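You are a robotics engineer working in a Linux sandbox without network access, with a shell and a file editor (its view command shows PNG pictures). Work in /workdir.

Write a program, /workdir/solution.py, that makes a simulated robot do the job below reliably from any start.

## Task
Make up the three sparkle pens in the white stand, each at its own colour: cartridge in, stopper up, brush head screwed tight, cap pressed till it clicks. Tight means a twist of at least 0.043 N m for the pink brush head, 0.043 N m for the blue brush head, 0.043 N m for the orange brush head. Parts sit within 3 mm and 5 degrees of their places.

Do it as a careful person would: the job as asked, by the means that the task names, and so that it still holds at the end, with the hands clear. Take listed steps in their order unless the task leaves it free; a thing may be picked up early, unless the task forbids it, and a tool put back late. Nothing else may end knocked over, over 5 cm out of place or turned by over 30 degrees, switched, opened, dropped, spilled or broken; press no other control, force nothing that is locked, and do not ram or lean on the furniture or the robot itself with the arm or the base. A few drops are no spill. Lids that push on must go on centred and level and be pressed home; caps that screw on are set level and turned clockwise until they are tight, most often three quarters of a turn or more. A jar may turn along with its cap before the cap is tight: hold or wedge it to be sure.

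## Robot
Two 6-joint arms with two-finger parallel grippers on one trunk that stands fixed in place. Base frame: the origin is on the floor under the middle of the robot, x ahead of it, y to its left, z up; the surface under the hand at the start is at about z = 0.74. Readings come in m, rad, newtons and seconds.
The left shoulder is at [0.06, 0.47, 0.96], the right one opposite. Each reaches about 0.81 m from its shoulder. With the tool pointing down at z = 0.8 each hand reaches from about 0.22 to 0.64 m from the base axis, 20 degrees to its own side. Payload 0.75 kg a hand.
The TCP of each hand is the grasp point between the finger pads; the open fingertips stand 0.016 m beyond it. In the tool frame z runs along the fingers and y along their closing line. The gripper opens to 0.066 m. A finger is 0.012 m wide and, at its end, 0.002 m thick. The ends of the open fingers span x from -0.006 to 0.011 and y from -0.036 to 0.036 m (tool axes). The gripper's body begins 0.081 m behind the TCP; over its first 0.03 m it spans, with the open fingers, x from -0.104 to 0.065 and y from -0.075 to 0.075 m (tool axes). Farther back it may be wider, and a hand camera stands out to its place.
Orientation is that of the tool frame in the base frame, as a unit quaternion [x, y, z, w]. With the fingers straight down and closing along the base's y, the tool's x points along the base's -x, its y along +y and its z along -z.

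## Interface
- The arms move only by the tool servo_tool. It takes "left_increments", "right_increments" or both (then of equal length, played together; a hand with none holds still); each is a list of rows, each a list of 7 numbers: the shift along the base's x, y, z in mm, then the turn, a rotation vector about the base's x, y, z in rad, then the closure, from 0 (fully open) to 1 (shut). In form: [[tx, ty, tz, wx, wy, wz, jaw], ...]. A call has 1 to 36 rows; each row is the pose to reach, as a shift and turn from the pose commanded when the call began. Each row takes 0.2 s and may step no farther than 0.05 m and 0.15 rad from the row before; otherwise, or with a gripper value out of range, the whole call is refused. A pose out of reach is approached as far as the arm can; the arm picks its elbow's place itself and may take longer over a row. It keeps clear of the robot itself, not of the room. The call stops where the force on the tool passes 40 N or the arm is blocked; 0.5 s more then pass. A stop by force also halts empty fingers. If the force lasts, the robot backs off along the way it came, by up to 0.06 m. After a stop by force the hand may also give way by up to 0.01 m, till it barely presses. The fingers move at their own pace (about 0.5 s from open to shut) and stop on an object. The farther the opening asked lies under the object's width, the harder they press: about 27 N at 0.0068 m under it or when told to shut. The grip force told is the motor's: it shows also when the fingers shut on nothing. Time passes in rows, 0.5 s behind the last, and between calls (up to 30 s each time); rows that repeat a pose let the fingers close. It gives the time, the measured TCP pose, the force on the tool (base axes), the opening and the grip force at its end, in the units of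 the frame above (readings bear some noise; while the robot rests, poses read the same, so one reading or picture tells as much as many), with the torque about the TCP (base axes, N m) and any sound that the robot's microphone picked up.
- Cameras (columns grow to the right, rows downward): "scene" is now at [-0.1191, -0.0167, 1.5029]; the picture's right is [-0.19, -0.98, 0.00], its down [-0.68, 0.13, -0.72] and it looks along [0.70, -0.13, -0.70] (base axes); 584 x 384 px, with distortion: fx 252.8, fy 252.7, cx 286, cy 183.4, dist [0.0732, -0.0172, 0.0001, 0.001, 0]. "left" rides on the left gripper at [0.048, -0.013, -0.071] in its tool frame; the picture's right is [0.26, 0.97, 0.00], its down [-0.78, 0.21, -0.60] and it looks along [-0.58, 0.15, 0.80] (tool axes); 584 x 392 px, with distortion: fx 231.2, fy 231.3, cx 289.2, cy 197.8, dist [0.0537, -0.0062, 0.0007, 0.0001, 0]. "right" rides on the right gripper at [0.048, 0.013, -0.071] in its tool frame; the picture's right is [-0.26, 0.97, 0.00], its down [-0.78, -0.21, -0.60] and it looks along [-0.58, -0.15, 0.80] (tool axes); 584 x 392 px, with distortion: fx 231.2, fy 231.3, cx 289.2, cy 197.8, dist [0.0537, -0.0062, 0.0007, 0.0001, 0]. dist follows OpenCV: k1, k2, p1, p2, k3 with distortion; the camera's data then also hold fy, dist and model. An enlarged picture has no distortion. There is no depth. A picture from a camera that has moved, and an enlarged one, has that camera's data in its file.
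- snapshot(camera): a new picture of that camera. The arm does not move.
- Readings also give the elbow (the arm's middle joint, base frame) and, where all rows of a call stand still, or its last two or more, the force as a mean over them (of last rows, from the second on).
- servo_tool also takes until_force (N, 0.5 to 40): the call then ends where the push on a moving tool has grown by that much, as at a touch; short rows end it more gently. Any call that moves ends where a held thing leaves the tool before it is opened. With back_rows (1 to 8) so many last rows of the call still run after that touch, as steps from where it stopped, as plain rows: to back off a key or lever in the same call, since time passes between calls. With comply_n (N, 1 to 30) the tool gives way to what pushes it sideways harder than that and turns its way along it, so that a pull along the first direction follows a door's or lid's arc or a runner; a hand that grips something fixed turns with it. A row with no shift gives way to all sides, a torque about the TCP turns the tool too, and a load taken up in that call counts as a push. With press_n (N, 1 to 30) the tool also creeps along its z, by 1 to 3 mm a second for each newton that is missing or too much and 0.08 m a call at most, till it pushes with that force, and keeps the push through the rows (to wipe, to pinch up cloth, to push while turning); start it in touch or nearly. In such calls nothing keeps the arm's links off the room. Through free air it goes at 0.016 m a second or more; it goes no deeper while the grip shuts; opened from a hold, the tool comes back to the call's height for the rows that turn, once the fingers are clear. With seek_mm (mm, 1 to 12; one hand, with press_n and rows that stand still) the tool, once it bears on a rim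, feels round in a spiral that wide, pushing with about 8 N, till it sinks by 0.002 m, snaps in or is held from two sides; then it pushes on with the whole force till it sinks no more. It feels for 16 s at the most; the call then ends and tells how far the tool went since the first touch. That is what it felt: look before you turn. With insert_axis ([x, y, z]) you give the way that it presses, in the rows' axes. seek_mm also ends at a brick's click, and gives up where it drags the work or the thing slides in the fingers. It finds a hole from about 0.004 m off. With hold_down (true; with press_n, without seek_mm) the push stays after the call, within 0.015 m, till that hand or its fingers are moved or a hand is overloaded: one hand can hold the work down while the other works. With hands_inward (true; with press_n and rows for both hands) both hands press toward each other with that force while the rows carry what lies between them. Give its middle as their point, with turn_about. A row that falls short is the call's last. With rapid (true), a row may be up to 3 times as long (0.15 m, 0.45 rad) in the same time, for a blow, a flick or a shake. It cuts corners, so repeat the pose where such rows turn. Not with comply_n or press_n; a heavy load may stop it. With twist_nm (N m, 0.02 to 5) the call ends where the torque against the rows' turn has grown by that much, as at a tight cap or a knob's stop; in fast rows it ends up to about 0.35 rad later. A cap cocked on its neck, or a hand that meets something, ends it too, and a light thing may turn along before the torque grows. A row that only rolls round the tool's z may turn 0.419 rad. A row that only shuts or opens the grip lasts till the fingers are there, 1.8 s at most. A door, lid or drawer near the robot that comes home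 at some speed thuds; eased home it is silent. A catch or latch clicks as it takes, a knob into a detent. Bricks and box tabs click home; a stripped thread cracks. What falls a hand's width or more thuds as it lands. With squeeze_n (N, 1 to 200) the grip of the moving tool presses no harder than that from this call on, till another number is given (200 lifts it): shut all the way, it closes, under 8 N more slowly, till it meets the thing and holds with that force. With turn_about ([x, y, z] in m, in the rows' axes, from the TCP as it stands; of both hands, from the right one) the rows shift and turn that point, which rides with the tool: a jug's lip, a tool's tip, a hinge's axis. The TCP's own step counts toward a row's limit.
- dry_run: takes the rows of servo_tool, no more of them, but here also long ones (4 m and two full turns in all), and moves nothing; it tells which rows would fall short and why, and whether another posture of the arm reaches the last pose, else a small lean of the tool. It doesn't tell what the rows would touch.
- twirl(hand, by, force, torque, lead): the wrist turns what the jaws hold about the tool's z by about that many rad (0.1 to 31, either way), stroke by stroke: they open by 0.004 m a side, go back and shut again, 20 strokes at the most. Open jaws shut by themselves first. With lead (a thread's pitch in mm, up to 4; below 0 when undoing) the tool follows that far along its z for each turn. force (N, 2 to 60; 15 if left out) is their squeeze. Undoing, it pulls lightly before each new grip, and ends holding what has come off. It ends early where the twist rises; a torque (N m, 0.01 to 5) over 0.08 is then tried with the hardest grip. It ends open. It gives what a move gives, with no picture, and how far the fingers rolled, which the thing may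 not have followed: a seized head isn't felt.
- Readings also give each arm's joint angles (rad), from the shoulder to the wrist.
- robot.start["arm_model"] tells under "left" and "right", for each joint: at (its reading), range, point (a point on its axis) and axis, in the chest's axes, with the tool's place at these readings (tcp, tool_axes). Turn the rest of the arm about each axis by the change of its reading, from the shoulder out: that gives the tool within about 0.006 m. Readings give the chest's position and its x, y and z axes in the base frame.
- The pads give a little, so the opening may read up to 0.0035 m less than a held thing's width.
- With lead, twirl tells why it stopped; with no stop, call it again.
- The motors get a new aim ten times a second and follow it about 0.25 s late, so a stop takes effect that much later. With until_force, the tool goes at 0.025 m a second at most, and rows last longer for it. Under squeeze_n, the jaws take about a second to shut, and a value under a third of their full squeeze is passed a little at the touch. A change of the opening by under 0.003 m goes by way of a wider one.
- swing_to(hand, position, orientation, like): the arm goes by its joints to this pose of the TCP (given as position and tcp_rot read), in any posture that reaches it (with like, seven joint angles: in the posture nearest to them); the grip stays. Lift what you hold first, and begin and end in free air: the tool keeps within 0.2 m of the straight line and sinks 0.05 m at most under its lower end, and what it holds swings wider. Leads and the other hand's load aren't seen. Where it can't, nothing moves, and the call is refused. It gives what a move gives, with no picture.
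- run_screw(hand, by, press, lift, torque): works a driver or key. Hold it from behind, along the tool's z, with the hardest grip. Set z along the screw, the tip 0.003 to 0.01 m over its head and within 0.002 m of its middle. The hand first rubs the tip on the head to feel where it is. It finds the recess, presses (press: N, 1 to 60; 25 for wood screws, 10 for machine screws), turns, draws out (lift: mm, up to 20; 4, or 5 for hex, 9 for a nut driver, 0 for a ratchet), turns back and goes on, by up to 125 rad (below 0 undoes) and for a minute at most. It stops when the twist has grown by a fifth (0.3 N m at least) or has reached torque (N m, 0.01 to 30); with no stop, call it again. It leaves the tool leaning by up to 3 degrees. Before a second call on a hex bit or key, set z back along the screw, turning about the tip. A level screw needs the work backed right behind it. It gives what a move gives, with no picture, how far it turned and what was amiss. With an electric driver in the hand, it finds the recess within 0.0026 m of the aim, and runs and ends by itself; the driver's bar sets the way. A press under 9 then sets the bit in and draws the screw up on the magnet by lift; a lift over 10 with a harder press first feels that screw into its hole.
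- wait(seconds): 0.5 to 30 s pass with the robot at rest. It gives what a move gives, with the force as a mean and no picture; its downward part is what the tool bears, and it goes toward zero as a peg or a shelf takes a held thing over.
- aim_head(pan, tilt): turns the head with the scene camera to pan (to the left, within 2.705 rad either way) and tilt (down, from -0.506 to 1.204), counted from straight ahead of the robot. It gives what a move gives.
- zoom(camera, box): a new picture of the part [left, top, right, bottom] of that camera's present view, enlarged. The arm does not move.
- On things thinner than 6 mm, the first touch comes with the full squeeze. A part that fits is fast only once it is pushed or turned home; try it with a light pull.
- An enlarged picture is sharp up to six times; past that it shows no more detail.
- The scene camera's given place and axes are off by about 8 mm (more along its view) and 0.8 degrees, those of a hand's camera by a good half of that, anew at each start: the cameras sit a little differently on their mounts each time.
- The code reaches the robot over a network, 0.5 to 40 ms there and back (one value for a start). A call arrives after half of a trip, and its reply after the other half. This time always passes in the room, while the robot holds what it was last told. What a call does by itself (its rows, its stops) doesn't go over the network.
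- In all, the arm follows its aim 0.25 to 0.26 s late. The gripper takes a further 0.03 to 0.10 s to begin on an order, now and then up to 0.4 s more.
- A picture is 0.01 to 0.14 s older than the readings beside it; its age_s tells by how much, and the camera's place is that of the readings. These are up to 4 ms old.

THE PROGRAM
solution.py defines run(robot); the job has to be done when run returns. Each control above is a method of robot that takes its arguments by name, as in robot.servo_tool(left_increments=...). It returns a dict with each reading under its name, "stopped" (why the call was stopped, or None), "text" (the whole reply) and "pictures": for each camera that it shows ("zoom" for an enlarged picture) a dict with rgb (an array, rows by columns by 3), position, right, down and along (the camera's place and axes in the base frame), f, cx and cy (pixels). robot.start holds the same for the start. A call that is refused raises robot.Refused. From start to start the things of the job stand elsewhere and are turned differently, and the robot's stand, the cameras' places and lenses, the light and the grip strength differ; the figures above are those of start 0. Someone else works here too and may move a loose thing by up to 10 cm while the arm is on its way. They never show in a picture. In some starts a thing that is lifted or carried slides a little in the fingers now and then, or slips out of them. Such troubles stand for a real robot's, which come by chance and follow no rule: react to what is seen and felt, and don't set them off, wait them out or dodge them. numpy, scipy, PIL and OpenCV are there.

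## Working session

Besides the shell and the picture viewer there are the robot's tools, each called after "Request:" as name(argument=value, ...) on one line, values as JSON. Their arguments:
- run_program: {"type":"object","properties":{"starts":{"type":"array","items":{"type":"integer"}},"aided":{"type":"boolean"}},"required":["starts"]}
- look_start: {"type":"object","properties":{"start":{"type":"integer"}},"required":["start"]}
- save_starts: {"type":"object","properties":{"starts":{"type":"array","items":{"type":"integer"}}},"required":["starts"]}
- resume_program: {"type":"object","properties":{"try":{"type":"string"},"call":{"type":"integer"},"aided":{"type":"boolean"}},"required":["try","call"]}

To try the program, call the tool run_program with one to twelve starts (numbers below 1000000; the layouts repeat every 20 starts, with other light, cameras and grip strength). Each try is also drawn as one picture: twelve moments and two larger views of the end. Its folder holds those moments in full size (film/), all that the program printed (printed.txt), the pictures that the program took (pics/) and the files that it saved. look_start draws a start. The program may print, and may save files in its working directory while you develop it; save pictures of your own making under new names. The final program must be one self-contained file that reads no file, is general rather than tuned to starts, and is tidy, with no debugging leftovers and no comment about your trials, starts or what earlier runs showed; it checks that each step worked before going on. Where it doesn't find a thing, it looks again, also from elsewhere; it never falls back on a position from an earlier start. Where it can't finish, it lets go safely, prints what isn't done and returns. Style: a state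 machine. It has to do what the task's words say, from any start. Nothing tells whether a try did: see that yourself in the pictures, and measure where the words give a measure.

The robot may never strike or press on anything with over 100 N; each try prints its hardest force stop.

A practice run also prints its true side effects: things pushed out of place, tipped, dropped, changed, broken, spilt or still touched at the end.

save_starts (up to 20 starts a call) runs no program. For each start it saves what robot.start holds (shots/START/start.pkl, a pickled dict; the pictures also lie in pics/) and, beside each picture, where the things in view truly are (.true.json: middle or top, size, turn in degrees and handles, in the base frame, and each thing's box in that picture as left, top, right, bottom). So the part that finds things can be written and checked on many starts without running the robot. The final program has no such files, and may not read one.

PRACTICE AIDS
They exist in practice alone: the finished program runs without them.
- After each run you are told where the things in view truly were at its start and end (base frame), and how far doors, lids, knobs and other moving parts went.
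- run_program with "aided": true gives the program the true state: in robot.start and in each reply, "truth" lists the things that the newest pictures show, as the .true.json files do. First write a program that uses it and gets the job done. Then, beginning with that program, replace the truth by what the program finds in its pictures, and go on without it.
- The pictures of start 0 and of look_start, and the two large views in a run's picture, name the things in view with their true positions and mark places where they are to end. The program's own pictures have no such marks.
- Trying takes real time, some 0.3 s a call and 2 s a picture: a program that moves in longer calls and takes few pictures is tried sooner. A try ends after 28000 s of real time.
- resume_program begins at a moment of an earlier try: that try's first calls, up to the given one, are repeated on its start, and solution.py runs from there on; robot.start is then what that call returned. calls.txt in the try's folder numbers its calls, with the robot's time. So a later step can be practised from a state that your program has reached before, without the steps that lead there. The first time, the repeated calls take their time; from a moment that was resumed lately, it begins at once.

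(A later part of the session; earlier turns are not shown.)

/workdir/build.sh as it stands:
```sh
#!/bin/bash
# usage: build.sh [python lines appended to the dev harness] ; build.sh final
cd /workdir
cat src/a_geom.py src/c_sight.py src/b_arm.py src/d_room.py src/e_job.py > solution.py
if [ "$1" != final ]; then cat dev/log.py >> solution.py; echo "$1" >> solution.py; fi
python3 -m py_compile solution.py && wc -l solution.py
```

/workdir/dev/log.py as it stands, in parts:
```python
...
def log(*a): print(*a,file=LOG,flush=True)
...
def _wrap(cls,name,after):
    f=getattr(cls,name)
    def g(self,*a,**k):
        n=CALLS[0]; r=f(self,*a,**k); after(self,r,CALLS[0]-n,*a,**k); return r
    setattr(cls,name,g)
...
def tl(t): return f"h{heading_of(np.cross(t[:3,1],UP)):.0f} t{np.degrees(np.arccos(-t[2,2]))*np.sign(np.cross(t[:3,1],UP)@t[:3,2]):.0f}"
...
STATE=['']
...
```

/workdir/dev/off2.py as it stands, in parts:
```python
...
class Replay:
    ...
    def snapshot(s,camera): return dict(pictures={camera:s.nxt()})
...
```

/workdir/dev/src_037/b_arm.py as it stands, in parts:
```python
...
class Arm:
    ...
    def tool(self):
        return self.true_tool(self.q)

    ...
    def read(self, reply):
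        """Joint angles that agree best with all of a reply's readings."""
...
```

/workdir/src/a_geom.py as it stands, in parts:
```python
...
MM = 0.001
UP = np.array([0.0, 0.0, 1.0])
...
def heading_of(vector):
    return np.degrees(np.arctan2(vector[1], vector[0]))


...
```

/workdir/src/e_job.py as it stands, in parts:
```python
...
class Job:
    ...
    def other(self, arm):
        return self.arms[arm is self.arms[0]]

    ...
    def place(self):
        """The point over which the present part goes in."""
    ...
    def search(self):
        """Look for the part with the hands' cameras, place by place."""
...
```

```bash
cd /workdir && cat > dev/t48.py <<'EOF'
import sys,re,glob
import numpy as np
rows=[]
for run in sorted(sum([glob.glob(f'runs/{r}_start*') for r in sys.argv[1:]],[])):
    try: L=open(run+'/log.txt').read().split('\n')
    except: continue
    part=None; out=[]; 
    for l in L:
        m=re.match(r"\[(\d+) .*\] (\w+) \('(\w+)', '(\w+)'\)",l)
        if m:
            st,part=m[2],(m[3],m[4])
            if part[1]=='barrel' and st in('pick','insert'): out.append('\n   '+part[0][:3] if st=='pick' else 'I')
            continue
        if not part or part[1]!='barrel': continue
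        if 'shut' in l and st=='pick': out.append('w'+l.split()[1])
        m=re.search(r"measure_(place|hold) .* h(-?[\d.]+) d\[(.*)\] share ([\d.]+)",l)
        if m and st=='align':
            h=(float(m[2])+30)%60-30
            out.append(f"{m[1][0]}{h:+.1f}({m[4]})")
        m=re.search(r"lower (\w+) n(\d+) miss\[(.*)\] F\[(.*)\]",l)
        if m and st=='insert': out.append(m[1][0]+('' if m[1]=='True' else '['+' '.join(m[3].split())+'|'+m[4].split(',')[2]+']'))
    print(run,' '.join(out))
EOF
python3 dev/t48.py 036 037
```

```text
runs/036_start100 
   ora w16.2 p+0.0(0.85) h+0.5(0.78) I T T T 
   blu w16.3 p+0.0(0.87) h+1.0(0.77) I T T T T T 
   pin w16.5 p+0.0(0.85) h-1.1(0.71) I T T T T T T T
runs/036_start101 
   ora w16.1 p+0.0(0.78) h+0.8(0.74) I T T F[-3. 3.5 -10.7| 10.3] p-0.1(0.83) h-0.4(0.72) I T T T T 
   blu w16.1 p-0.1(0.83) h+1.9(0.76) I T T T T 
   pin w16.0 p-0.1(0.74) h+1.7(0.73) I T T T
runs/036_start102 
   ora w16.4 p+1.0(0.90) h+0.1(0.74) p+0.9(0.84) h+1.3(0.79) I T T T T 
   blu w16.2 p+0.9(0.87) h+3.0(0.80) I T T T 
   pin w16.6 p+0.8(0.82) h+7.0(0.75) I T T T
runs/036_start103 
   ora 
   ora w16.3 p+0.0(0.95) h-0.6(0.79) I T T T 
   blu w16.4 p-0.1(0.91) h+0.4(0.77) I T T T F[-1.2 2.8 -9.6| 5.6] p+0.0(0.92) h+1.8(0.78) I T T T T 
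   pin w16.5 p+0.0(0.87) h+5.8(0.71) I T T T T T
runs/036_start104 
   ora w16.1 p+1.0(0.96) h+3.5(0.70) 
   ora w16.0 p+1.0(0.72) h-3.9(0.68) I T T T T T 
   blu w16.3 p+0.9(0.94) h+2.2(0.68) I T T T 
   pin w16.4 p+0.9(0.92) h+0.9(0.73) I T T T
runs/036_start105 
   ora w16.6 p+1.1(0.88) h+1.7(0.71) I T T T T T T 
   blu w16.2 p+0.9(0.82) h+3.1(0.73) I T T F[-1.7 2.1 -8.8| 2.1] p+0.8(0.85) h+2.6(0.76) I T T T T T T 
   pin w16.6 p+0.8(0.81) h+4.1(0.76) I T T T T
runs/036_start106 
   ora w15.8 p-1.0(0.83) h+1.1(0.77) I T T T 
   blu w16.2 p-1.0(0.84) h+2.4(0.77) I T T T 
   pin w16.2 p-1.0(0.81) h+3.9(0.74) I T T T
runs/036_start107 
   ora w16.1 p-1.0(0.84) h+0.9(0.76) I T T T 
   blu w16.3 p-1.0(0.85) h+0.9(0.81) I T T T 
   pin w16.5 p-1.1(0.82) h-0.5(0.74) I T T T
runs/036_start108 
   ora w16.4 p-0.1(0.77) h+0.7(0.81) I T T T T T T 
   blu w16.0 p+0.1(0.84) h+1.5(0.76) I T T T 
   pin w15.9 p+0.0(0.78) h+2.0(0.73) I T T T
runs/036_start109 
   ora w16.4 p+0.0(0.96) h+3.2(0.79) I T T T T T 
   blu w16.0 p+0.0(0.91) h+0.5(0.75) I T T T T T T 
   pin w16.3 p+0.0(0.83) h+4.5(0.74) I T T T
runs/036_start110 
   ora w15.9 p+1.0(0.97) h+4.2(0.76) p+1.0(0.96) h+0.4(0.80) I T T T T 
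   blu w16.2 p+0.8(0.96) h+2.2(0.72) I T T T T T T T T T 
   pin w16.3 p+0.8(0.92) h+1.3(0.69) I T T T T T T
runs/036_start111 
   ora w16.3 p+0.0(0.89) h-1.9(0.78) I T T T 
   blu w16.0 p-0.1(0.86) h+3.5(0.80) I T T T 
   pin w16.5 p-0.1(0.84) h+2.1(0.78) I T T T T T
runs/037_start104 
   ora w16.1 
   ora w16.4 p+1.1(0.69) h-1.8(0.70) I T T T F[-0.5 0.7 -1.3| 3.8] F[-4. -2.8 -13.1| 13.0] p+0.9(0.75) h-0.2(0.68) I T T T T T 
   blu w16.1 p+0.8(0.92) h+4.5(0.73) p+0.8(0.90) h+1.2(0.76) I T T T T T T 
   pin w16.1 p+0.8(0.91) h+1.5(0.75) I T T T
runs/037_start107 
   ora w16.4 p-1.0(0.86) h-4.7(0.71) I T T T T T 
   blu w16.0 p-1.1(0.84) h+0.6(0.81) I T T T 
   pin w16.4 p-1.2(0.84) h-1.6(0.71) I T T T
runs/037_start109 
   ora w16.5 p+0.0(0.95) h+2.0(0.80) I T T T T 
   blu w16.2 p+0.1(0.96) h+2.0(0.72) I T T T T T T T 
   pin w16.6 p+0.1(0.84) h+5.9(0.76) I T T T T F[-1.9 2.4 -1.3| 7.4]
runs/037_start111 
   ora w16.0 p+0.0(0.89) h-2.3(0.83) I T T T 
   blu w16.1 p-0.1(0.85) h-0.2(0.76) I T T T T T 
   pin w15.9 p-0.1(0.83) h+4.0(0.78) I T T T F[-0.7 0.5 -7.7| 2.0] p-0.1(0.84) h+0.6(0.73) I T T T F[-2. 1.4 -9.7| 6.4] p-0.1(0.84) h+0.2(0.74) I T F[-1.9 1.5 -9.8| 5.7] p-0.1(0.81) h+0.4(0.73) I T T T F[-3.3 2.2 -8.5| 15.2]
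runs/037_start112 
   ora w16.4 
   ora w16.2 p-0.9(0.73) h-1.6(0.74) I T T T 
   blu w16.3 p-1.1(0.87) h+4.9(0.77) I T T T T T 
   pin 
   pin w16.4 p-1.1(0.94) h+2.4(0.68) I T T T
runs/037_start113 
   ora w16.6 p+0.1(0.77) h-2.0(0.76) I T T T T T 
   blu w16.5 p-0.1(0.87) h+2.2(0.80) I T T T T 
   pin w16.2 p-0.2(0.76) h+4.8(0.73) I T T T
runs/037_start114 
   ora w16.4 p+0.0(0.95) h+0.6(0.74) I T T T T T 
   blu w16.1 p-0.1(0.89) h+3.9(0.79) I T T T 
   pin w16.3 p-0.1(0.91) h+2.1(0.73) I T T T
runs/037_start115 
   ora w16.2 p-1.0(0.95) h+0.7(0.77) I T T T T T T T 
   blu w16.3 p-0.9(0.79) h+1.5(0.79) I T T T 
   pin w16.6 p-1.0(0.83) h+1.0(0.79) I T T T
runs/037_start116 
   ora w16.1 p+0.9(0.83) h+0.7(0.77) I T T T 
   blu w16.1 p+0.9(0.84) h+3.0(0.77) I T T T T T F[-4.1 6.6 -8.| 14.8] 
   pin w16.3 p+0.9(0.79) h+3.6(0.70) I T T T
runs/037_start117 
   ora w16.4 p+0.0(0.90) h-3.2(0.75) I T T T 
   blu w16.4 p+0.1(0.88) h+2.6(0.76) I T T T T 
   pin w16.4 p+0.1(0.88) h+1.1(0.72) I T T T
runs/037_start118 
   ora w16.3 p+1.0(0.85) h+1.7(0.79) I T T T 
   blu w16.1 p+1.0(0.87) h+3.7(0.79) I T T T T T T 
   pin w16.2 p+0.9(0.73) h+7.4(0.74) I T T T T
runs/037_start119 
   ora w16.6 p+0.1(0.81) h+0.0(0.79) p+0.1(0.78) h+0.3(0.77) I T T T 
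   blu w16.3 p-0.1(0.90) h+3.6(0.78) I T T T 
   pin w16.2 p-0.1(0.81) h+3.7(0.66) I T T T
```

```bash
cd /workdir && cat > dev/x_spin.py <<'EOF'
def tr(job,tag):
    for t in TRUTH:
        if t['name']=='pen stand' : s=t
    for t in TRUTH:
        if t['name'].startswith(job.part[0]) and t['name'].endswith(job.part[1]):
            a=job.plan.arm; fr=a.tool@a.carried.held
            log('   TR',tag,'true yaw',(t['yaw']+90+30)%60-30,'tilt',t['tilt'],'foot',t['foot_top_z'][0],t['centre'],'| believed yaw %.1f'%((heading_of(fr[:3,0])-heading_of(job.stand[:3,0])+30)%60-30),
                'tool yaw %.1f'%((heading_of(np.cross(a.tool[:3,1],UP))-heading_of(job.stand[:3,0])+30)%60-30),'ax',np.degrees(fr[:2,2]),'foot',(fr[:3,3]-job.place())/MM,a.side,tl(a.tool))
_wrap(Job,'measure_hold',lambda s,r,n,a,v: tr(s,'hold'))
def after_lower(arm,r,n,t,p,**k):
    job=JOB[0]
    if STATE[0]=='insert' and (not r or k.get('steer',1)<1):
        job.robot.snapshot(camera=job.other(arm).side); tr(job,'low %s'%r)
_wrap(Arm,'lower',after_lower)
VERB=True; STOP=lambda job,state: sum(job.failures.values())>2 or len(job.done)>=3
EOF
./build.sh "$(cat dev/x_spin.py)"
```

```text
1877 solution.py
```

Request:
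run_program(starts=[207,111,118,116,102,109,105,112], aided=true)

```text
start 207: the program ran to its end; ended at 329 s after 272 calls; force stops 0; side effects: none; picture: runs/041_start207/film.png
truly, at the start (base frame, m): pink pen barrel middle [0.47, 0.18, 0.797], turned -90.0 degrees; pink ink cartridge middle [0.34, 0.125, 0.793], turned -90.0 degrees; blue pen barrel middle [0.47, 0.125, 0.797], turned -76.0 degrees; blue ink cartridge middle [0.34, 0.235, 0.793], turned -90.0 degrees; orange pen barrel middle [0.47, 0.235, 0.797], turned -110.0 degrees; orange ink cartridge middle [0.34, 0.18, 0.793], turned -90.0 degrees; pink brush head middle [0.47, -0.366, 0.776], turned 33.0 degrees; pink brush cap middle [0.418, -0.225, 0.77], turned 1.0 degrees; blue brush head middle [0.458, -0.194, 0.776], turned 21.0 degrees; blue brush cap middle [0.398, -0.341, 0.77], turned 172.0 degrees; orange brush head middle [0.468, -0.274, 0.776], turned 91.0 degrees; orange brush cap middle [0.416, -0.171, 0.77], turned 167.0 degrees; black project board middle [0.4, -0.03, 0.756], turned -90.0 degrees; pen stand middle [0.44, -0.03, 0.767], turned -90.0 degrees
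truly, at the end (base frame, m): pink pen barrel middle [0.439, 0.021, 0.803], turned -90.0 degrees; pink ink cartridge middle [0.34, 0.125, 0.793], turned -90.0 degrees; blue pen barrel middle [0.439, -0.029, 0.803], turned -150.0 degrees; blue ink cartridge middle [0.34, 0.235, 0.793], turned -90.0 degrees; orange pen barrel middle [0.439, -0.079, 0.803], turned -30.0 degrees; orange ink cartridge middle [0.34, 0.18, 0.793], turned -90.0 degrees; pink brush head middle [0.47, -0.366, 0.776], turned 33.0 degrees; pink brush cap middle [0.418, -0.225, 0.77], turned 1.0 degrees; blue brush head middle [0.458, -0.194, 0.776], turned 21.0 degrees; blue brush cap middle [0.398, -0.341, 0.77], turned 172.0 degrees; orange brush head middle [0.468, -0.274, 0.776], turned 91.0 degrees; orange brush cap middle [0.416, -0.171, 0.77], turned 167.0 degrees; pen stand middle [0.439, -0.029, 0.767], turned -90.0 degrees; black project board middle [0.4, -0.03, 0.756], turned -90.0 degrees; sparkle pen leaflet middle [0.704, 0.057, 0.873], turned -90.0 degrees; address label middle [0.526, 0.41, 0.815], turned -90.0 degrees
truly, parts that move: red mailer right front ear turns from 90 (shut) to 0 (open) degrees: -0 at the start, -0 to -0 on the way, -0 at the end; red mailer right outer wall turns from 90 (shut) to 0 (open) degrees: -0 at the start, -0 to -0 on the way, -0 at the end; red mailer right wall top turns from 90 (shut) to 0 (open) degrees: 0 at the start, 0 to 0 on the way, 0 at the end; red mailer front wall turns from 90 (shut) to 0 (open) degrees: 0 at the start, 0 to 0 on the way, 0 at the end; red mailer right inner wall turns from 90 (shut) to 0 (open) degrees: 0 at the start, 0 to 0 on the way, 0 at the end
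orange barrel: in place
blue barrel: in place
pink barrel: in place
Not done: pink cartridge, pink head, pink cap, blue cartridge, blue head, blue cap, orange cartridge, orange head, orange cap

start 111: the program ran to its end; ended at 383 s after 320 calls; force stops 0; side effects: none; picture: runs/041_start111/film.png
truly, at the start (base frame, m): pink pen barrel middle [0.52, 0.28, 0.797], turned -90.0 degrees; pink ink cartridge middle [0.39, 0.225, 0.793], turned -90.0 degrees; blue pen barrel middle [0.52, 0.225, 0.797], turned -76.0 degrees; blue ink cartridge middle [0.39, 0.335, 0.793], turned -90.0 degrees; orange pen barrel middle [0.52, 0.335, 0.797], turned -110.0 degrees; orange ink cartridge middle [0.39, 0.28, 0.793], turned -90.0 degrees; pink brush head middle [0.472, -0.168, 0.776], turned 51.0 degrees; pink brush cap middle [0.34, -0.117, 0.77], turned 15.0 degrees; blue brush head middle [0.551, 0.03, 0.776], turned -16.0 degrees; blue brush cap middle [0.391, -0.163, 0.77], turned 113.0 degrees; orange brush head middle [0.558, -0.126, 0.776], turned -121.0 degrees; orange brush cap middle [0.42, 0.027, 0.77], turned 60.0 degrees; pen stand middle [0.49, 0.07, 0.767], turned -90.0 degrees; black project board middle [0.45, 0.07, 0.756], turned -90.0 degrees; address label middle [0.576, 0.51, 0.815], turned -90.0 degrees; label feeder middle [0.616, 0.51, 0.777], turned -90.0 degrees
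truly, at the end (base frame, m): pink pen barrel middle [0.489, 0.12, 0.803], turned -151.0 degrees; pink ink cartridge middle [0.39, 0.225, 0.793], turned -90.0 degrees; blue pen barrel middle [0.489, 0.071, 0.803], turned -150.0 degrees; blue ink cartridge middle [0.39, 0.335, 0.793], turned -90.0 degrees; orange pen barrel middle [0.489, 0.021, 0.803], turned -91.0 degrees; orange ink cartridge middle [0.39, 0.28, 0.793], turned -90.0 degrees; pink brush head middle [0.472, -0.168, 0.776], turned 51.0 degrees; pink brush cap middle [0.34, -0.117, 0.77], turned 15.0 degrees; blue brush head middle [0.36, -0.02, 0.776], turned -17.0 degrees; blue brush cap middle [0.391, -0.163, 0.77], turned 113.0 degrees; orange brush head middle [0.558, -0.126, 0.776], turned -121.0 degrees; orange brush cap middle [0.42, 0.027, 0.77], turned 60.0 degrees; pen stand middle [0.489, 0.071, 0.767], turned -90.0 degrees; black project board middle [0.45, 0.07, 0.756], turned -90.0 degrees; sparkle pen leaflet middle [0.75, 0.018, 0.873], turned -91.0 degrees; address label middle [0.576, 0.51, 0.815], turned -90.0 degrees
truly, parts that move: red mailer right front ear turns from 90 (shut) to 0 (open) degrees: -0 at the start, -0 to -0 on the way, -0 at the end; red mailer right inner wall turns from 90 (shut) to 0 (open) degrees: 0 at the start, 0 to 0 on the way, 0 at the end; red mailer right wall top turns from 90 (shut) to 0 (open) degrees: 0 at the start, 0 to 0 on the way, 0 at the end; red mailer right outer wall turns from 90 (shut) to 0 (open) degrees: -0 at the start, -0 to -0 on the way, -0 at the end
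orange barrel: in place
blue barrel: in place
pink barrel: in place
Not done: pink cartridge, pink head, pink cap, blue cartridge, blue head, blue cap, orange cartridge, orange head, orange cap

start 118: the program ran to its end; ended at 322 s after 272 calls; force stops 0; side effects: none; picture: runs/041_start118/film.png
truly, at the start (base frame, m): pink pen barrel middle [0.47, 0.23, 0.797], turned -90.0 degrees; pink ink cartridge middle [0.34, 0.175, 0.793], turned -90.0 degrees; blue pen barrel middle [0.47, 0.175, 0.797], turned -76.0 degrees; blue ink cartridge middle [0.34, 0.285, 0.793], turned -90.0 degrees; orange pen barrel middle [0.47, 0.285, 0.797], turned -110.0 degrees; orange ink cartridge middle [0.34, 0.23, 0.793], turned -90.0 degrees; pink brush head middle [0.518, -0.229, 0.776], turned -174.0 degrees; pink brush cap middle [0.414, -0.17, 0.77], turned -127.0 degrees; blue brush head middle [0.455, -0.088, 0.776], turned -32.0 degrees; blue brush cap middle [0.42, -0.207, 0.77], turned 57.0 degrees; orange brush head middle [0.596, -0.158, 0.749], turned 91.0 degrees; orange brush cap middle [0.37, -0.13, 0.77], turned 38.0 degrees; pen stand middle [0.44, 0.02, 0.767], turned -90.0 degrees; black project board middle [0.4, 0.02, 0.756], turned -90.0 degrees; address label middle [0.525, 0.46, 0.815], turned -90.0 degrees; sparkle pen leaflet middle [0.722, -0.006, 0.873], turned -93.0 degrees
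truly, at the end (base frame, m): pink pen barrel middle [0.44, 0.07, 0.803], turned -90.0 degrees; pink ink cartridge middle [0.34, 0.175, 0.793], turned -90.0 degrees; blue pen barrel middle [0.44, 0.02, 0.803], turned -149.0 degrees; blue ink cartridge middle [0.34, 0.285, 0.793], turned -90.0 degrees; orange pen barrel middle [0.44, -0.03, 0.803], turned -90.0 degrees; orange ink cartridge middle [0.34, 0.23, 0.793], turned -90.0 degrees; pink brush head middle [0.518, -0.229, 0.776], turned -174.0 degrees; pink brush cap middle [0.414, -0.17, 0.77], turned -127.0 degrees; blue brush head middle [0.455, -0.088, 0.776], turned -32.0 degrees; blue brush cap middle [0.42, -0.207, 0.77], turned 57.0 degrees; orange brush head middle [0.596, -0.158, 0.749], turned 91.0 degrees; orange brush cap middle [0.37, -0.13, 0.77], turned 38.0 degrees; pen stand middle [0.44, 0.02, 0.767], turned -90.0 degrees; black project board middle [0.4, 0.02, 0.756], turned -90.0 degrees; sparkle pen leaflet middle [0.722, -0.006, 0.873], turned -93.0 degrees; address label middle [0.525, 0.46, 0.815], turned -90.0 degrees
truly, parts that move: red mailer right front ear turns from 90 (shut) to 0 (open) degrees: -0 at the start, -0 to -0 on the way, -0 at the end; red mailer right wall top turns from 90 (shut) to 0 (open) degrees: 0 at the start, 0 to 0 on the way, 0 at the end; red mailer right outer wall turns from 90 (shut) to 0 (open) degrees: -0 at the start, -0 to -0 on the way, -0 at the end; red mailer right inner wall turns from 90 (shut) to 0 (open) degrees: 0 at the start, 0 to 0 on the way, 0 at the end; red mailer right lid wing turns from 90 (shut) to 0 (open) degrees: 0 at the start, 0 to 0 on the way, 0 at the end
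orange barrel: in place
blue barrel: in place
pink barrel: in place
Not done: pink cartridge, pink head, pink cap, blue cartridge, blue head, blue cap, orange cartridge, orange head, orange cap

start 116: the program ran to its end; ended at 336 s after 301 calls; force stops 0; side effects: none; picture: runs/041_start116/film.png
truly, at the start (base frame, m): pink pen barrel middle [0.47, 0.18, 0.797], turned -90.0 degrees; pink ink cartridge middle [0.34, 0.125, 0.793], turned -90.0 degrees; blue pen barrel middle [0.47, 0.125, 0.797], turned -76.0 degrees; blue ink cartridge middle [0.34, 0.235, 0.793], turned -90.0 degrees; orange pen barrel middle [0.47, 0.235, 0.797], turned -110.0 degrees; orange ink cartridge middle [0.34, 0.18, 0.793], turned -90.0 degrees; pink brush head middle [0.524, -0.301, 0.776], turned -32.0 degrees; pink brush cap middle [0.396, -0.243, 0.77], turned -53.0 degrees; blue brush head middle [0.438, -0.194, 0.776], turned 28.0 degrees; blue brush cap middle [0.284, -0.281, 0.77], turned -177.0 degrees; orange brush head middle [0.517, -0.246, 0.776], turned 83.0 degrees; orange brush cap middle [0.302, -0.135, 0.77], turned -48.0 degrees; pen stand middle [0.44, -0.03, 0.767], turned -90.0 degrees; black project board middle [0.4, -0.03, 0.756], turned -90.0 degrees; address label middle [0.526, 0.41, 0.815], turned -90.0 degrees; sparkle pen leaflet middle [0.706, -0.11, 0.873], turned -88.0 degrees
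truly, at the end (base frame, m): pink pen barrel middle [0.44, 0.02, 0.803], turned -90.0 degrees; pink ink cartridge middle [0.34, 0.125, 0.793], turned -90.0 degrees; blue pen barrel middle [0.44, -0.029, 0.803], turned -150.0 degrees; blue ink cartridge middle [0.34, 0.235, 0.793], turned -90.0 degrees; orange pen barrel middle [0.439, -0.08, 0.803], turned -91.0 degrees; orange ink cartridge middle [0.34, 0.18, 0.793], turned -90.0 degrees; pink brush head middle [0.524, -0.301, 0.776], turned -32.0 degrees; pink brush cap middle [0.396, -0.243, 0.77], turned -53.0 degrees; blue brush head middle [0.438, -0.194, 0.776], turned 28.0 degrees; blue brush cap middle [0.284, -0.281, 0.77], turned -177.0 degrees; orange brush head middle [0.517, -0.246, 0.776], turned 83.0 degrees; orange brush cap middle [0.302, -0.135, 0.77], turned -48.0 degrees; pen stand middle [0.44, -0.03, 0.767], turned -90.0 degrees; black project board middle [0.4, -0.03, 0.756], turned -90.0 degrees; sparkle pen leaflet middle [0.706, -0.11, 0.873], turned -88.0 degrees; address label middle [0.526, 0.41, 0.815], turned -90.0 degrees
truly, parts that move: red mailer right front ear turns from 90 (shut) to 0 (open) degrees: -0 at the start, -0 to -0 on the way, -0 at the end; red mailer right outer wall turns from 90 (shut) to 0 (open) degrees: -0 at the start, -0 to -0 on the way, -0 at the end; red mailer right wall top turns from 90 (shut) to 0 (open) degrees: 0 at the start, 0 to 0 on the way, 0 at the end; red mailer right inner wall turns from 90 (shut) to 0 (open) degrees: 0 at the start, 0 to 0 on the way, 0 at the end
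orange barrel: in place
blue barrel: in place
pink barrel: in place
Not done: pink cartridge, pink head, pink cap, blue cartridge, blue head, blue cap, orange cartridge, orange head, orange cap

start 102: the program ran to its end; ended at 309 s after 279 calls; force stops 0; side effects: none; picture: runs/041_start102/film.png
truly, at the start (base frame, m): pink pen barrel middle [0.52, 0.23, 0.797], turned -90.0 degrees; pink ink cartridge middle [0.39, 0.175, 0.793], turned -90.0 degrees; blue pen barrel middle [0.52, 0.175, 0.797], turned -76.0 degrees; blue ink cartridge middle [0.39, 0.285, 0.793], turned -90.0 degrees; orange pen barrel middle [0.52, 0.285, 0.797], turned -110.0 degrees; orange ink cartridge middle [0.39, 0.23, 0.793], turned -90.0 degrees; pink brush head middle [0.49, -0.23, 0.776], turned -117.0 degrees; pink brush cap middle [0.293, -0.209, 0.77], turned 95.0 degrees; blue brush head middle [0.52, -0.135, 0.776], turned -90.0 degrees; blue brush cap middle [0.382, -0.336, 0.77], turned -38.0 degrees; orange brush head middle [0.529, -0.172, 0.776], turned -13.0 degrees; orange brush cap middle [0.438, -0.138, 0.77], turned -19.0 degrees; black project board middle [0.45, 0.02, 0.756], turned -90.0 degrees; pen stand middle [0.49, 0.02, 0.767], turned -90.0 degrees
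truly, at the end (base frame, m): pink pen barrel middle [0.49, 0.071, 0.803], turned -150.0 degrees; pink ink cartridge middle [0.39, 0.175, 0.793], turned -90.0 degrees; blue pen barrel middle [0.489, 0.021, 0.803], turned -150.0 degrees; blue ink cartridge middle [0.39, 0.285, 0.793], turned -90.0 degrees; orange pen barrel middle [0.49, -0.029, 0.803], turned -90.0 degrees; orange ink cartridge middle [0.39, 0.23, 0.793], turned -90.0 degrees; pink brush head middle [0.49, -0.23, 0.776], turned -117.0 degrees; pink brush cap middle [0.293, -0.209, 0.77], turned 95.0 degrees; blue brush head middle [0.52, -0.135, 0.776], turned -90.0 degrees; blue brush cap middle [0.382, -0.336, 0.77], turned -38.0 degrees; orange brush head middle [0.529, -0.172, 0.776], turned -13.0 degrees; orange brush cap middle [0.438, -0.138, 0.77], turned -19.0 degrees; pen stand middle [0.489, 0.021, 0.767], turned -90.0 degrees; black project board middle [0.45, 0.02, 0.756], turned -90.0 degrees; sparkle pen leaflet middle [0.752, -0.022, 0.873], turned -87.0 degrees; address label middle [0.575, 0.46, 0.815], turned -90.0 degrees
truly, parts that move: red mailer right front ear turns from 90 (shut) to 0 (open) degrees: -0 at the start, -0 to -0 on the way, -0 at the end; red mailer right wall top turns from 90 (shut) to 0 (open) degrees: 0 at the start, 0 to 0 on the way, 0 at the end; red mailer right outer wall turns from 90 (shut) to 0 (open) degrees: -0 at the start, -0 to -0 on the way, -0 at the end; red mailer right inner wall turns from 90 (shut) to 0 (open) degrees: 0 at the start, 0 to 0 on the way, 0 at the end
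orange barrel: in place
blue barrel: in place
pink barrel: in place
Not done: pink cartridge, pink head, pink cap, blue cartridge, blue head, blue cap, orange cartridge, orange head, orange cap

start 109: the program ran to its end; ended at 339 s after 300 calls; force stops 0; side effects: none; picture: runs/041_start109/film.png
truly, at the start (base frame, m): pink pen barrel middle [0.57, 0.23, 0.797], turned -90.0 degrees; pink ink cartridge middle [0.44, 0.175, 0.793], turned -90.0 degrees; blue pen barrel middle [0.57, 0.175, 0.797], turned -76.0 degrees; blue ink cartridge middle [0.44, 0.285, 0.793], turned -90.0 degrees; orange pen barrel middle [0.57, 0.285, 0.797], turned -110.0 degrees; orange ink cartridge middle [0.44, 0.23, 0.793], turned -90.0 degrees; pink brush head middle [0.506, -0.301, 0.776], turned 30.0 degrees; pink brush cap middle [0.44, -0.19, 0.77], turned -90.0 degrees; blue brush head middle [0.481, -0.168, 0.776], turned -115.0 degrees; blue brush cap middle [0.377, -0.279, 0.77], turned -180.0 degrees; orange brush head middle [0.592, -0.21, 0.776], turned 103.0 degrees; orange brush cap middle [0.383, -0.109, 0.77], turned 103.0 degrees; pen stand middle [0.54, 0.02, 0.767], turned -90.0 degrees; black project board middle [0.5, 0.02, 0.756], turned -90.0 degrees
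truly, at the end (base frame, m): pink pen barrel middle [0.539, 0.071, 0.803], turned -150.0 degrees; pink ink cartridge middle [0.439, 0.175, 0.793], turned -90.0 degrees; blue pen barrel middle [0.539, 0.021, 0.803], turned -150.0 degrees; blue ink cartridge middle [0.439, 0.285, 0.793], turned -90.0 degrees; orange pen barrel middle [0.539, -0.029, 0.803], turned -90.0 degrees; orange ink cartridge middle [0.439, 0.23, 0.793], turned -90.0 degrees; pink brush head middle [0.506, -0.301, 0.776], turned 30.0 degrees; pink brush cap middle [0.44, -0.19, 0.77], turned -90.0 degrees; blue brush head middle [0.481, -0.168, 0.776], turned -115.0 degrees; blue brush cap middle [0.377, -0.279, 0.77], turned -180.0 degrees; orange brush head middle [0.592, -0.209, 0.776], turned 104.0 degrees; orange brush cap middle [0.382, -0.109, 0.77], turned 103.0 degrees; pen stand middle [0.539, 0.021, 0.767], turned -90.0 degrees; black project board middle [0.499, 0.02, 0.756], turned -90.0 degrees; sparkle pen leaflet middle [0.81, -0.01, 0.873], turned -94.0 degrees; address label middle [0.626, 0.46, 0.815], turned -90.0 degrees
truly, parts that move: red mailer right front ear turns from 90 (shut) to 0 (open) degrees: -0 at the start, -0 to -0 on the way, -0 at the end; red mailer front wall turns from 90 (shut) to 0 (open) degrees: 0 at the start, 0 to 0 on the way, 0 at the end; red mailer right wall top turns from 90 (shut) to 0 (open) degrees: 0 at the start, 0 to 0 on the way, 0 at the end; red mailer right outer wall turns from 90 (shut) to 0 (open) degrees: -0 at the start, -0 to -0 on the way, -0 at the end; red mailer right inner wall turns from 90 (shut) to 0 (open) degrees: 0 at the start, 0 to 0 on the way, 0 at the end
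orange barrel: in place
blue barrel: in place
pink barrel: in place
Not done: pink cartridge, pink head, pink cap, blue cartridge, blue head, blue cap, orange cartridge, orange head, orange cap

start 105: the program ran to its end; ended at 412 s after 360 calls; force stops 0; side effects: none; picture: runs/041_start105/film.png
truly, at the start (base frame, m): pink pen barrel middle [0.42, 0.13, 0.797], turned -90.0 degrees; pink ink cartridge middle [0.29, 0.075, 0.793], turned -90.0 degrees; blue pen barrel middle [0.42, 0.075, 0.797], turned -76.0 degrees; blue ink cartridge middle [0.29, 0.185, 0.793], turned -90.0 degrees; orange pen barrel middle [0.42, 0.185, 0.797], turned -110.0 degrees; orange ink cartridge middle [0.29, 0.13, 0.793], turned -90.0 degrees; pink brush head middle [0.477, -0.355, 0.776], turned 136.0 degrees; pink brush cap middle [0.27, -0.291, 0.77], turned 16.0 degrees; blue brush head middle [0.331, -0.275, 0.776], turned -102.0 degrees; blue brush cap middle [0.277, -0.383, 0.77], turned -153.0 degrees; orange brush head middle [0.377, -0.317, 0.776], turned -45.0 degrees; orange brush cap middle [0.315, -0.17, 0.77], turned 36.0 degrees; pen stand middle [0.39, -0.08, 0.767], turned -90.0 degrees; black project board middle [0.35, -0.08, 0.756], turned -90.0 degrees; address label middle [0.475, 0.36, 0.815], turned -90.0 degrees
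truly, at the end (base frame, m): pink pen barrel middle [0.39, -0.029, 0.803], turned -150.0 degrees; pink ink cartridge middle [0.29, 0.075, 0.793], turned -90.0 degrees; blue pen barrel middle [0.39, -0.079, 0.803], turned -150.0 degrees; blue ink cartridge middle [0.29, 0.185, 0.793], turned -90.0 degrees; orange pen barrel middle [0.39, -0.129, 0.803], turned -30.0 degrees; orange ink cartridge middle [0.29, 0.13, 0.793], turned -90.0 degrees; pink brush cap middle [0.27, -0.291, 0.77], turned 16.0 degrees; blue brush head middle [0.331, -0.275, 0.776], turned -102.0 degrees; blue brush cap middle [0.277, -0.383, 0.77], turned -153.0 degrees; orange brush cap middle [0.315, -0.17, 0.77], turned 36.0 degrees; pen stand middle [0.39, -0.079, 0.767], turned -90.0 degrees; black project board middle [0.35, -0.08, 0.756], turned -90.0 degrees; sparkle pen leaflet middle [0.683, -0.001, 0.873], turned -79.0 degrees; address label middle [0.475, 0.36, 0.815], turned -90.0 degrees; label feeder middle [0.516, 0.36, 0.777], turned -90.0 degrees
truly, parts that move: red mailer right outer wall turns from 90 (shut) to 0 (open) degrees: -0 at the start, -0 to -0 on the way, -0 at the end; red mailer front wall turns from 90 (shut) to 0 (open) degrees: 0 at the start, 0 to 0 on the way, 0 at the end; red mailer right front ear turns from 90 (shut) to 0 (open) degrees: -0 at the start, -0 to -0 on the way, -0 at the end; red mailer right inner wall turns from 90 (shut) to 0 (open) degrees: 0 at the start, 0 to 0 on the way, 0 at the end; red mailer right wall top turns from 90 (shut) to 0 (open) degrees: 0 at the start, 0 to 0 on the way, 0 at the end; red mailer right back ear turns from 90 (shut) to 0 (open) degrees: 0 at the start, 0 to 0 on the way, 0 at the end
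orange barrel: in place
blue barrel: in place
pink barrel: in place
Not done: pink cartridge, pink head, pink cap, blue cartridge, blue head, blue cap, orange cartridge, orange head, orange cap

start 112: the program ran to its end; ended at 469 s after 405 calls; force stops 0; side effects: none; picture: runs/041_start112/film.png
truly, at the start (base frame, m): pink pen barrel middle [0.52, 0.13, 0.797], turned -90.0 degrees; pink ink cartridge middle [0.39, 0.075, 0.793], turned -90.0 degrees; blue pen barrel middle [0.52, 0.075, 0.797], turned -76.0 degrees; blue ink cartridge middle [0.39, 0.185, 0.793], turned -90.0 degrees; orange pen barrel middle [0.52, 0.185, 0.797], turned -110.0 degrees; orange ink cartridge middle [0.39, 0.13, 0.793], turned -90.0 degrees; pink brush head middle [0.544, -0.323, 0.776], turned -143.0 degrees; pink brush cap middle [0.39, -0.29, 0.77], turned -90.0 degrees; blue brush head middle [0.437, -0.234, 0.776], turned 80.0 degrees; blue brush cap middle [0.336, -0.372, 0.77], turned -174.0 degrees; orange brush head middle [0.562, -0.278, 0.776], turned -102.0 degrees; orange brush cap middle [0.381, -0.188, 0.77], turned 159.0 degrees; black project board middle [0.45, -0.08, 0.756], turned -90.0 degrees; pen stand middle [0.49, -0.08, 0.767], turned -90.0 degrees; address label middle [0.575, 0.36, 0.815], turned -90.0 degrees; red mailer right inner wall middle [0.41, 0.422, 0.741], turned to 0.0 degrees (shut 90.0, open 0.0)
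truly, at the end (base frame, m): pink pen barrel middle [0.489, -0.029, 0.803], turned -30.0 degrees; pink ink cartridge middle [0.39, 0.075, 0.793], turned -90.0 degrees; blue pen barrel middle [0.49, -0.079, 0.803], turned -150.0 degrees; blue ink cartridge middle [0.39, 0.185, 0.793], turned -90.0 degrees; orange pen barrel middle [0.49, -0.129, 0.803], turned -90.0 degrees; orange ink cartridge middle [0.39, 0.13, 0.793], turned -90.0 degrees; pink brush head middle [0.544, -0.323, 0.776], turned -143.0 degrees; pink brush cap middle [0.39, -0.29, 0.77], turned -90.0 degrees; blue brush head middle [0.437, -0.234, 0.776], turned 80.0 degrees; blue brush cap middle [0.336, -0.372, 0.77], turned -174.0 degrees; orange brush head middle [0.562, -0.278, 0.776], turned -102.0 degrees; orange brush cap middle [0.381, -0.188, 0.77], turned 159.0 degrees; pen stand middle [0.49, -0.079, 0.767], turned -90.0 degrees; black project board middle [0.45, -0.08, 0.756], turned -90.0 degrees; sparkle pen leaflet middle [0.78, -0.104, 0.873], turned -97.0 degrees; address label middle [0.575, 0.36, 0.815], turned -90.0 degrees
truly, parts that move: red mailer right inner wall turns from 90 (shut) to 0 (open) degrees: 0 at the start, 0 to 0 on the way, 0 at the end; red mailer front wall turns from 90 (shut) to 0 (open) degrees: 0 at the start, 0 to 0 on the way, 0 at the end; red mailer right front ear turns from 90 (shut) to 0 (open) degrees: -0 at the start, -0 to -0 on the way, -0 at the end; red mailer right outer wall turns from 90 (shut) to 0 (open) degrees: -0 at the start, -0 to -0 on the way, -0 at the end; red mailer right wall top turns from 90 (shut) to 0 (open) degrees: 0 at the start, 0 to 0 on the way, 0 at the end
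orange barrel: in place
blue barrel: in place
pink barrel: in place
Not done: pink cartridge, pink head, pink cap, blue cartridge, blue head, blue cap, orange cartridge, orange head, orange cap
```

```bash
cd /workdir && for r in runs/041_*; do echo $r; grep "TR hold\|TR low False\|EXC" $r/log.txt | sed 's/\[0\.[^]]*\]//' | cut -c1-170; done
```

```text
runs/041_start102
   TR hold true yaw 1.0 tilt 1 foot 0.808  | believed yaw 1.3 tool yaw -0.2 ax [ 0.4 -0.6] foot [-1.2  0.3 26.6] left h-59 t30
   TR hold true yaw 0.0 tilt 1 foot 0.808  | believed yaw 1.8 tool yaw -0.5 ax [ 0.5 -0.9] foot [ 1.4 -0.7 26.7] left h-60 t25
   TR hold true yaw -3.0 tilt 1 foot 0.809  | believed yaw 0.6 tool yaw -0.5 ax [-0.3  1. ] foot [ 0.5 -1.4 27.7] left h-60 t20
runs/041_start105
   TR hold true yaw -2.0 tilt 0 foot 0.807  | believed yaw -1.8 tool yaw -0.1 ax [0.1 0.2] foot [ 1.2 -1.9 25.7] left h-59 t35
   TR hold true yaw 0.0 tilt 2 foot 0.806  | believed yaw 4.9 tool yaw 0.0 ax [-1.4  1.4] foot [ 3.2 -1.7 25. ] left h-59 t30
   TR hold true yaw 2.0 tilt 2 foot 0.806  | believed yaw 3.8 tool yaw 0.1 ax [-1.2 -0.8] foot [ 1.5  1.1 24.6] left h-59 t26
   TR low False true yaw 0.0 tilt 2 foot 0.78  | believed yaw 3.3 tool yaw -0.4 ax [-1.6 -0.1] foot [ 1.9 -2.1 -1.1] left h-60 t26
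   TR hold true yaw -3.0 tilt 2 foot 0.809  | believed yaw -0.8 tool yaw -3.7 ax [ 1.2 -1.5] foot [-0.2  0.5 27.7] left h-63 t26
runs/041_start109
   TR hold true yaw 0.0 tilt 1 foot 0.804  | believed yaw 1.7 tool yaw -0.1 ax [-0.9  0.8] foot [ 0.9 -2.8 23.8] left h-60 t40
   TR hold true yaw -2.0 tilt 3 foot 0.805  | believed yaw 0.6 tool yaw -0.4 ax [-1.2  2. ] foot [ 1.6  0.3 24.5] left h-60 t35
   TR hold true yaw -2.0 tilt 1 foot 0.804  | believed yaw 0.1 tool yaw -0.5 ax [0.3 0.5] foot [-0.3 -1.9 23.3] left h-61 t25
runs/041_start111
   TR hold true yaw -2.0 tilt 1 foot 0.807  | believed yaw -2.4 tool yaw -0.6 ax [-0.6  0. ] foot [ 0.6 -0.1 25.8] left h-61 t25
   TR hold true yaw 2.0 tilt 0 foot 0.806  | believed yaw 3.4 tool yaw 0.3 ax [0.1 0.4] foot [-0.1  0.  24.8] left h-60 t25
   TR hold true yaw -1.0 tilt 1 foot 0.806  | believed yaw 3.2 tool yaw -0.7 ax [ 0.6 -0.1] foot [-1.2 -1.  24.8] left h-61 t20
runs/041_start112
   TR hold true yaw 0.0 tilt 2 foot 0.807  | believed yaw -1.7 tool yaw -0.4 ax [-1.2  1.5] foot [ 2.5 -0.7 25.1] right h60 t25
   TR hold true yaw 1.0 tilt 2 foot 0.806  | believed yaw 6.1 tool yaw 0.1 ax [-0.6  2. ] foot [ 0.5 -0.5 24.7] left h-60 t40
   TR hold true yaw 1.0 tilt 2 foot 0.81  | believed yaw 2.1 tool yaw 0.1 ax [-1.5  1.4] foot [ 1.6 -2.1 29.1] left h-60 t36
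runs/041_start116
   TR hold true yaw -2.0 tilt 1 foot 0.803  | believed yaw -0.1 tool yaw 0.0 ax [0.7 0.6] foot [ 0.8 -2.5 22.8] left h-59 t31
   TR hold true yaw 1.0 tilt 1 foot 0.808  | believed yaw 2.0 tool yaw -0.3 ax [ 0.1 -0.4] foot [-0.1 -0.5 27.3] left h-60 t25
   TR hold true yaw -2.0 tilt 1 foot 0.806  | believed yaw 3.5 tool yaw -0.1 ax [0.7 0.7] foot [-1.2 -1.2 25. ] left h-59 t16
   TR low False true yaw -1.0 tilt 1 foot 0.78  | believed yaw 3.6 tool yaw 0.0 ax [0.5 1.2] foot [ 0.8 -1.9 -1.6] left h-59 t16
   TR hold true yaw -5.0 tilt 1 foot 0.806  | believed yaw 2.3 tool yaw -3.6 ax [-0.2 -1.1] foot [-0.6  2.3 24.3] left h-63 t16
   TR low False true yaw -3.0 tilt 2 foot 0.768  | believed yaw 2.1 tool yaw -3.8 ax [-3.1  2.5] foot [  4.1  -5.1 -14.3] left h-63 t21
runs/041_start118
   TR hold true yaw 1.0 tilt 0 foot 0.809  | believed yaw 1.8 tool yaw -0.3 ax [0.5 0.2] foot [-0.5 -0.3 28. ] left h-60 t26
   TR hold true yaw 1.0 tilt 0 foot 0.809  | believed yaw 3.0 tool yaw -0.1 ax [ 0.1 -0. ] foot [ 1.3 -0.8 28. ] left h-60 t25
   TR hold true yaw 0.0 tilt 1 foot 0.807  | believed yaw 5.8 tool yaw -0.2 ax [-0.2  0.6] foot [-0.5  0.8 26. ] left h-60 t16
runs/041_start207
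   TR hold true yaw 2.0 tilt 0 foot 0.807  | believed yaw 1.9 tool yaw -0.1 ax [ 0.5 -0.2] foot [-0.1 -1.6 26.8] left h-60 t35
   TR hold true yaw 2.0 tilt 0 foot 0.808  | believed yaw 2.9 tool yaw 0.1 ax [-0.3  0.1] foot [ 0.6 -0.3 27.1] left h-60 t25
   TR hold true yaw 1.0 tilt 1 foot 0.806  | believed yaw 2.9 tool yaw 0.2 ax [ 0.9 -0.3] foot [-0.7  0.2 24.5] left h-60 t21
```

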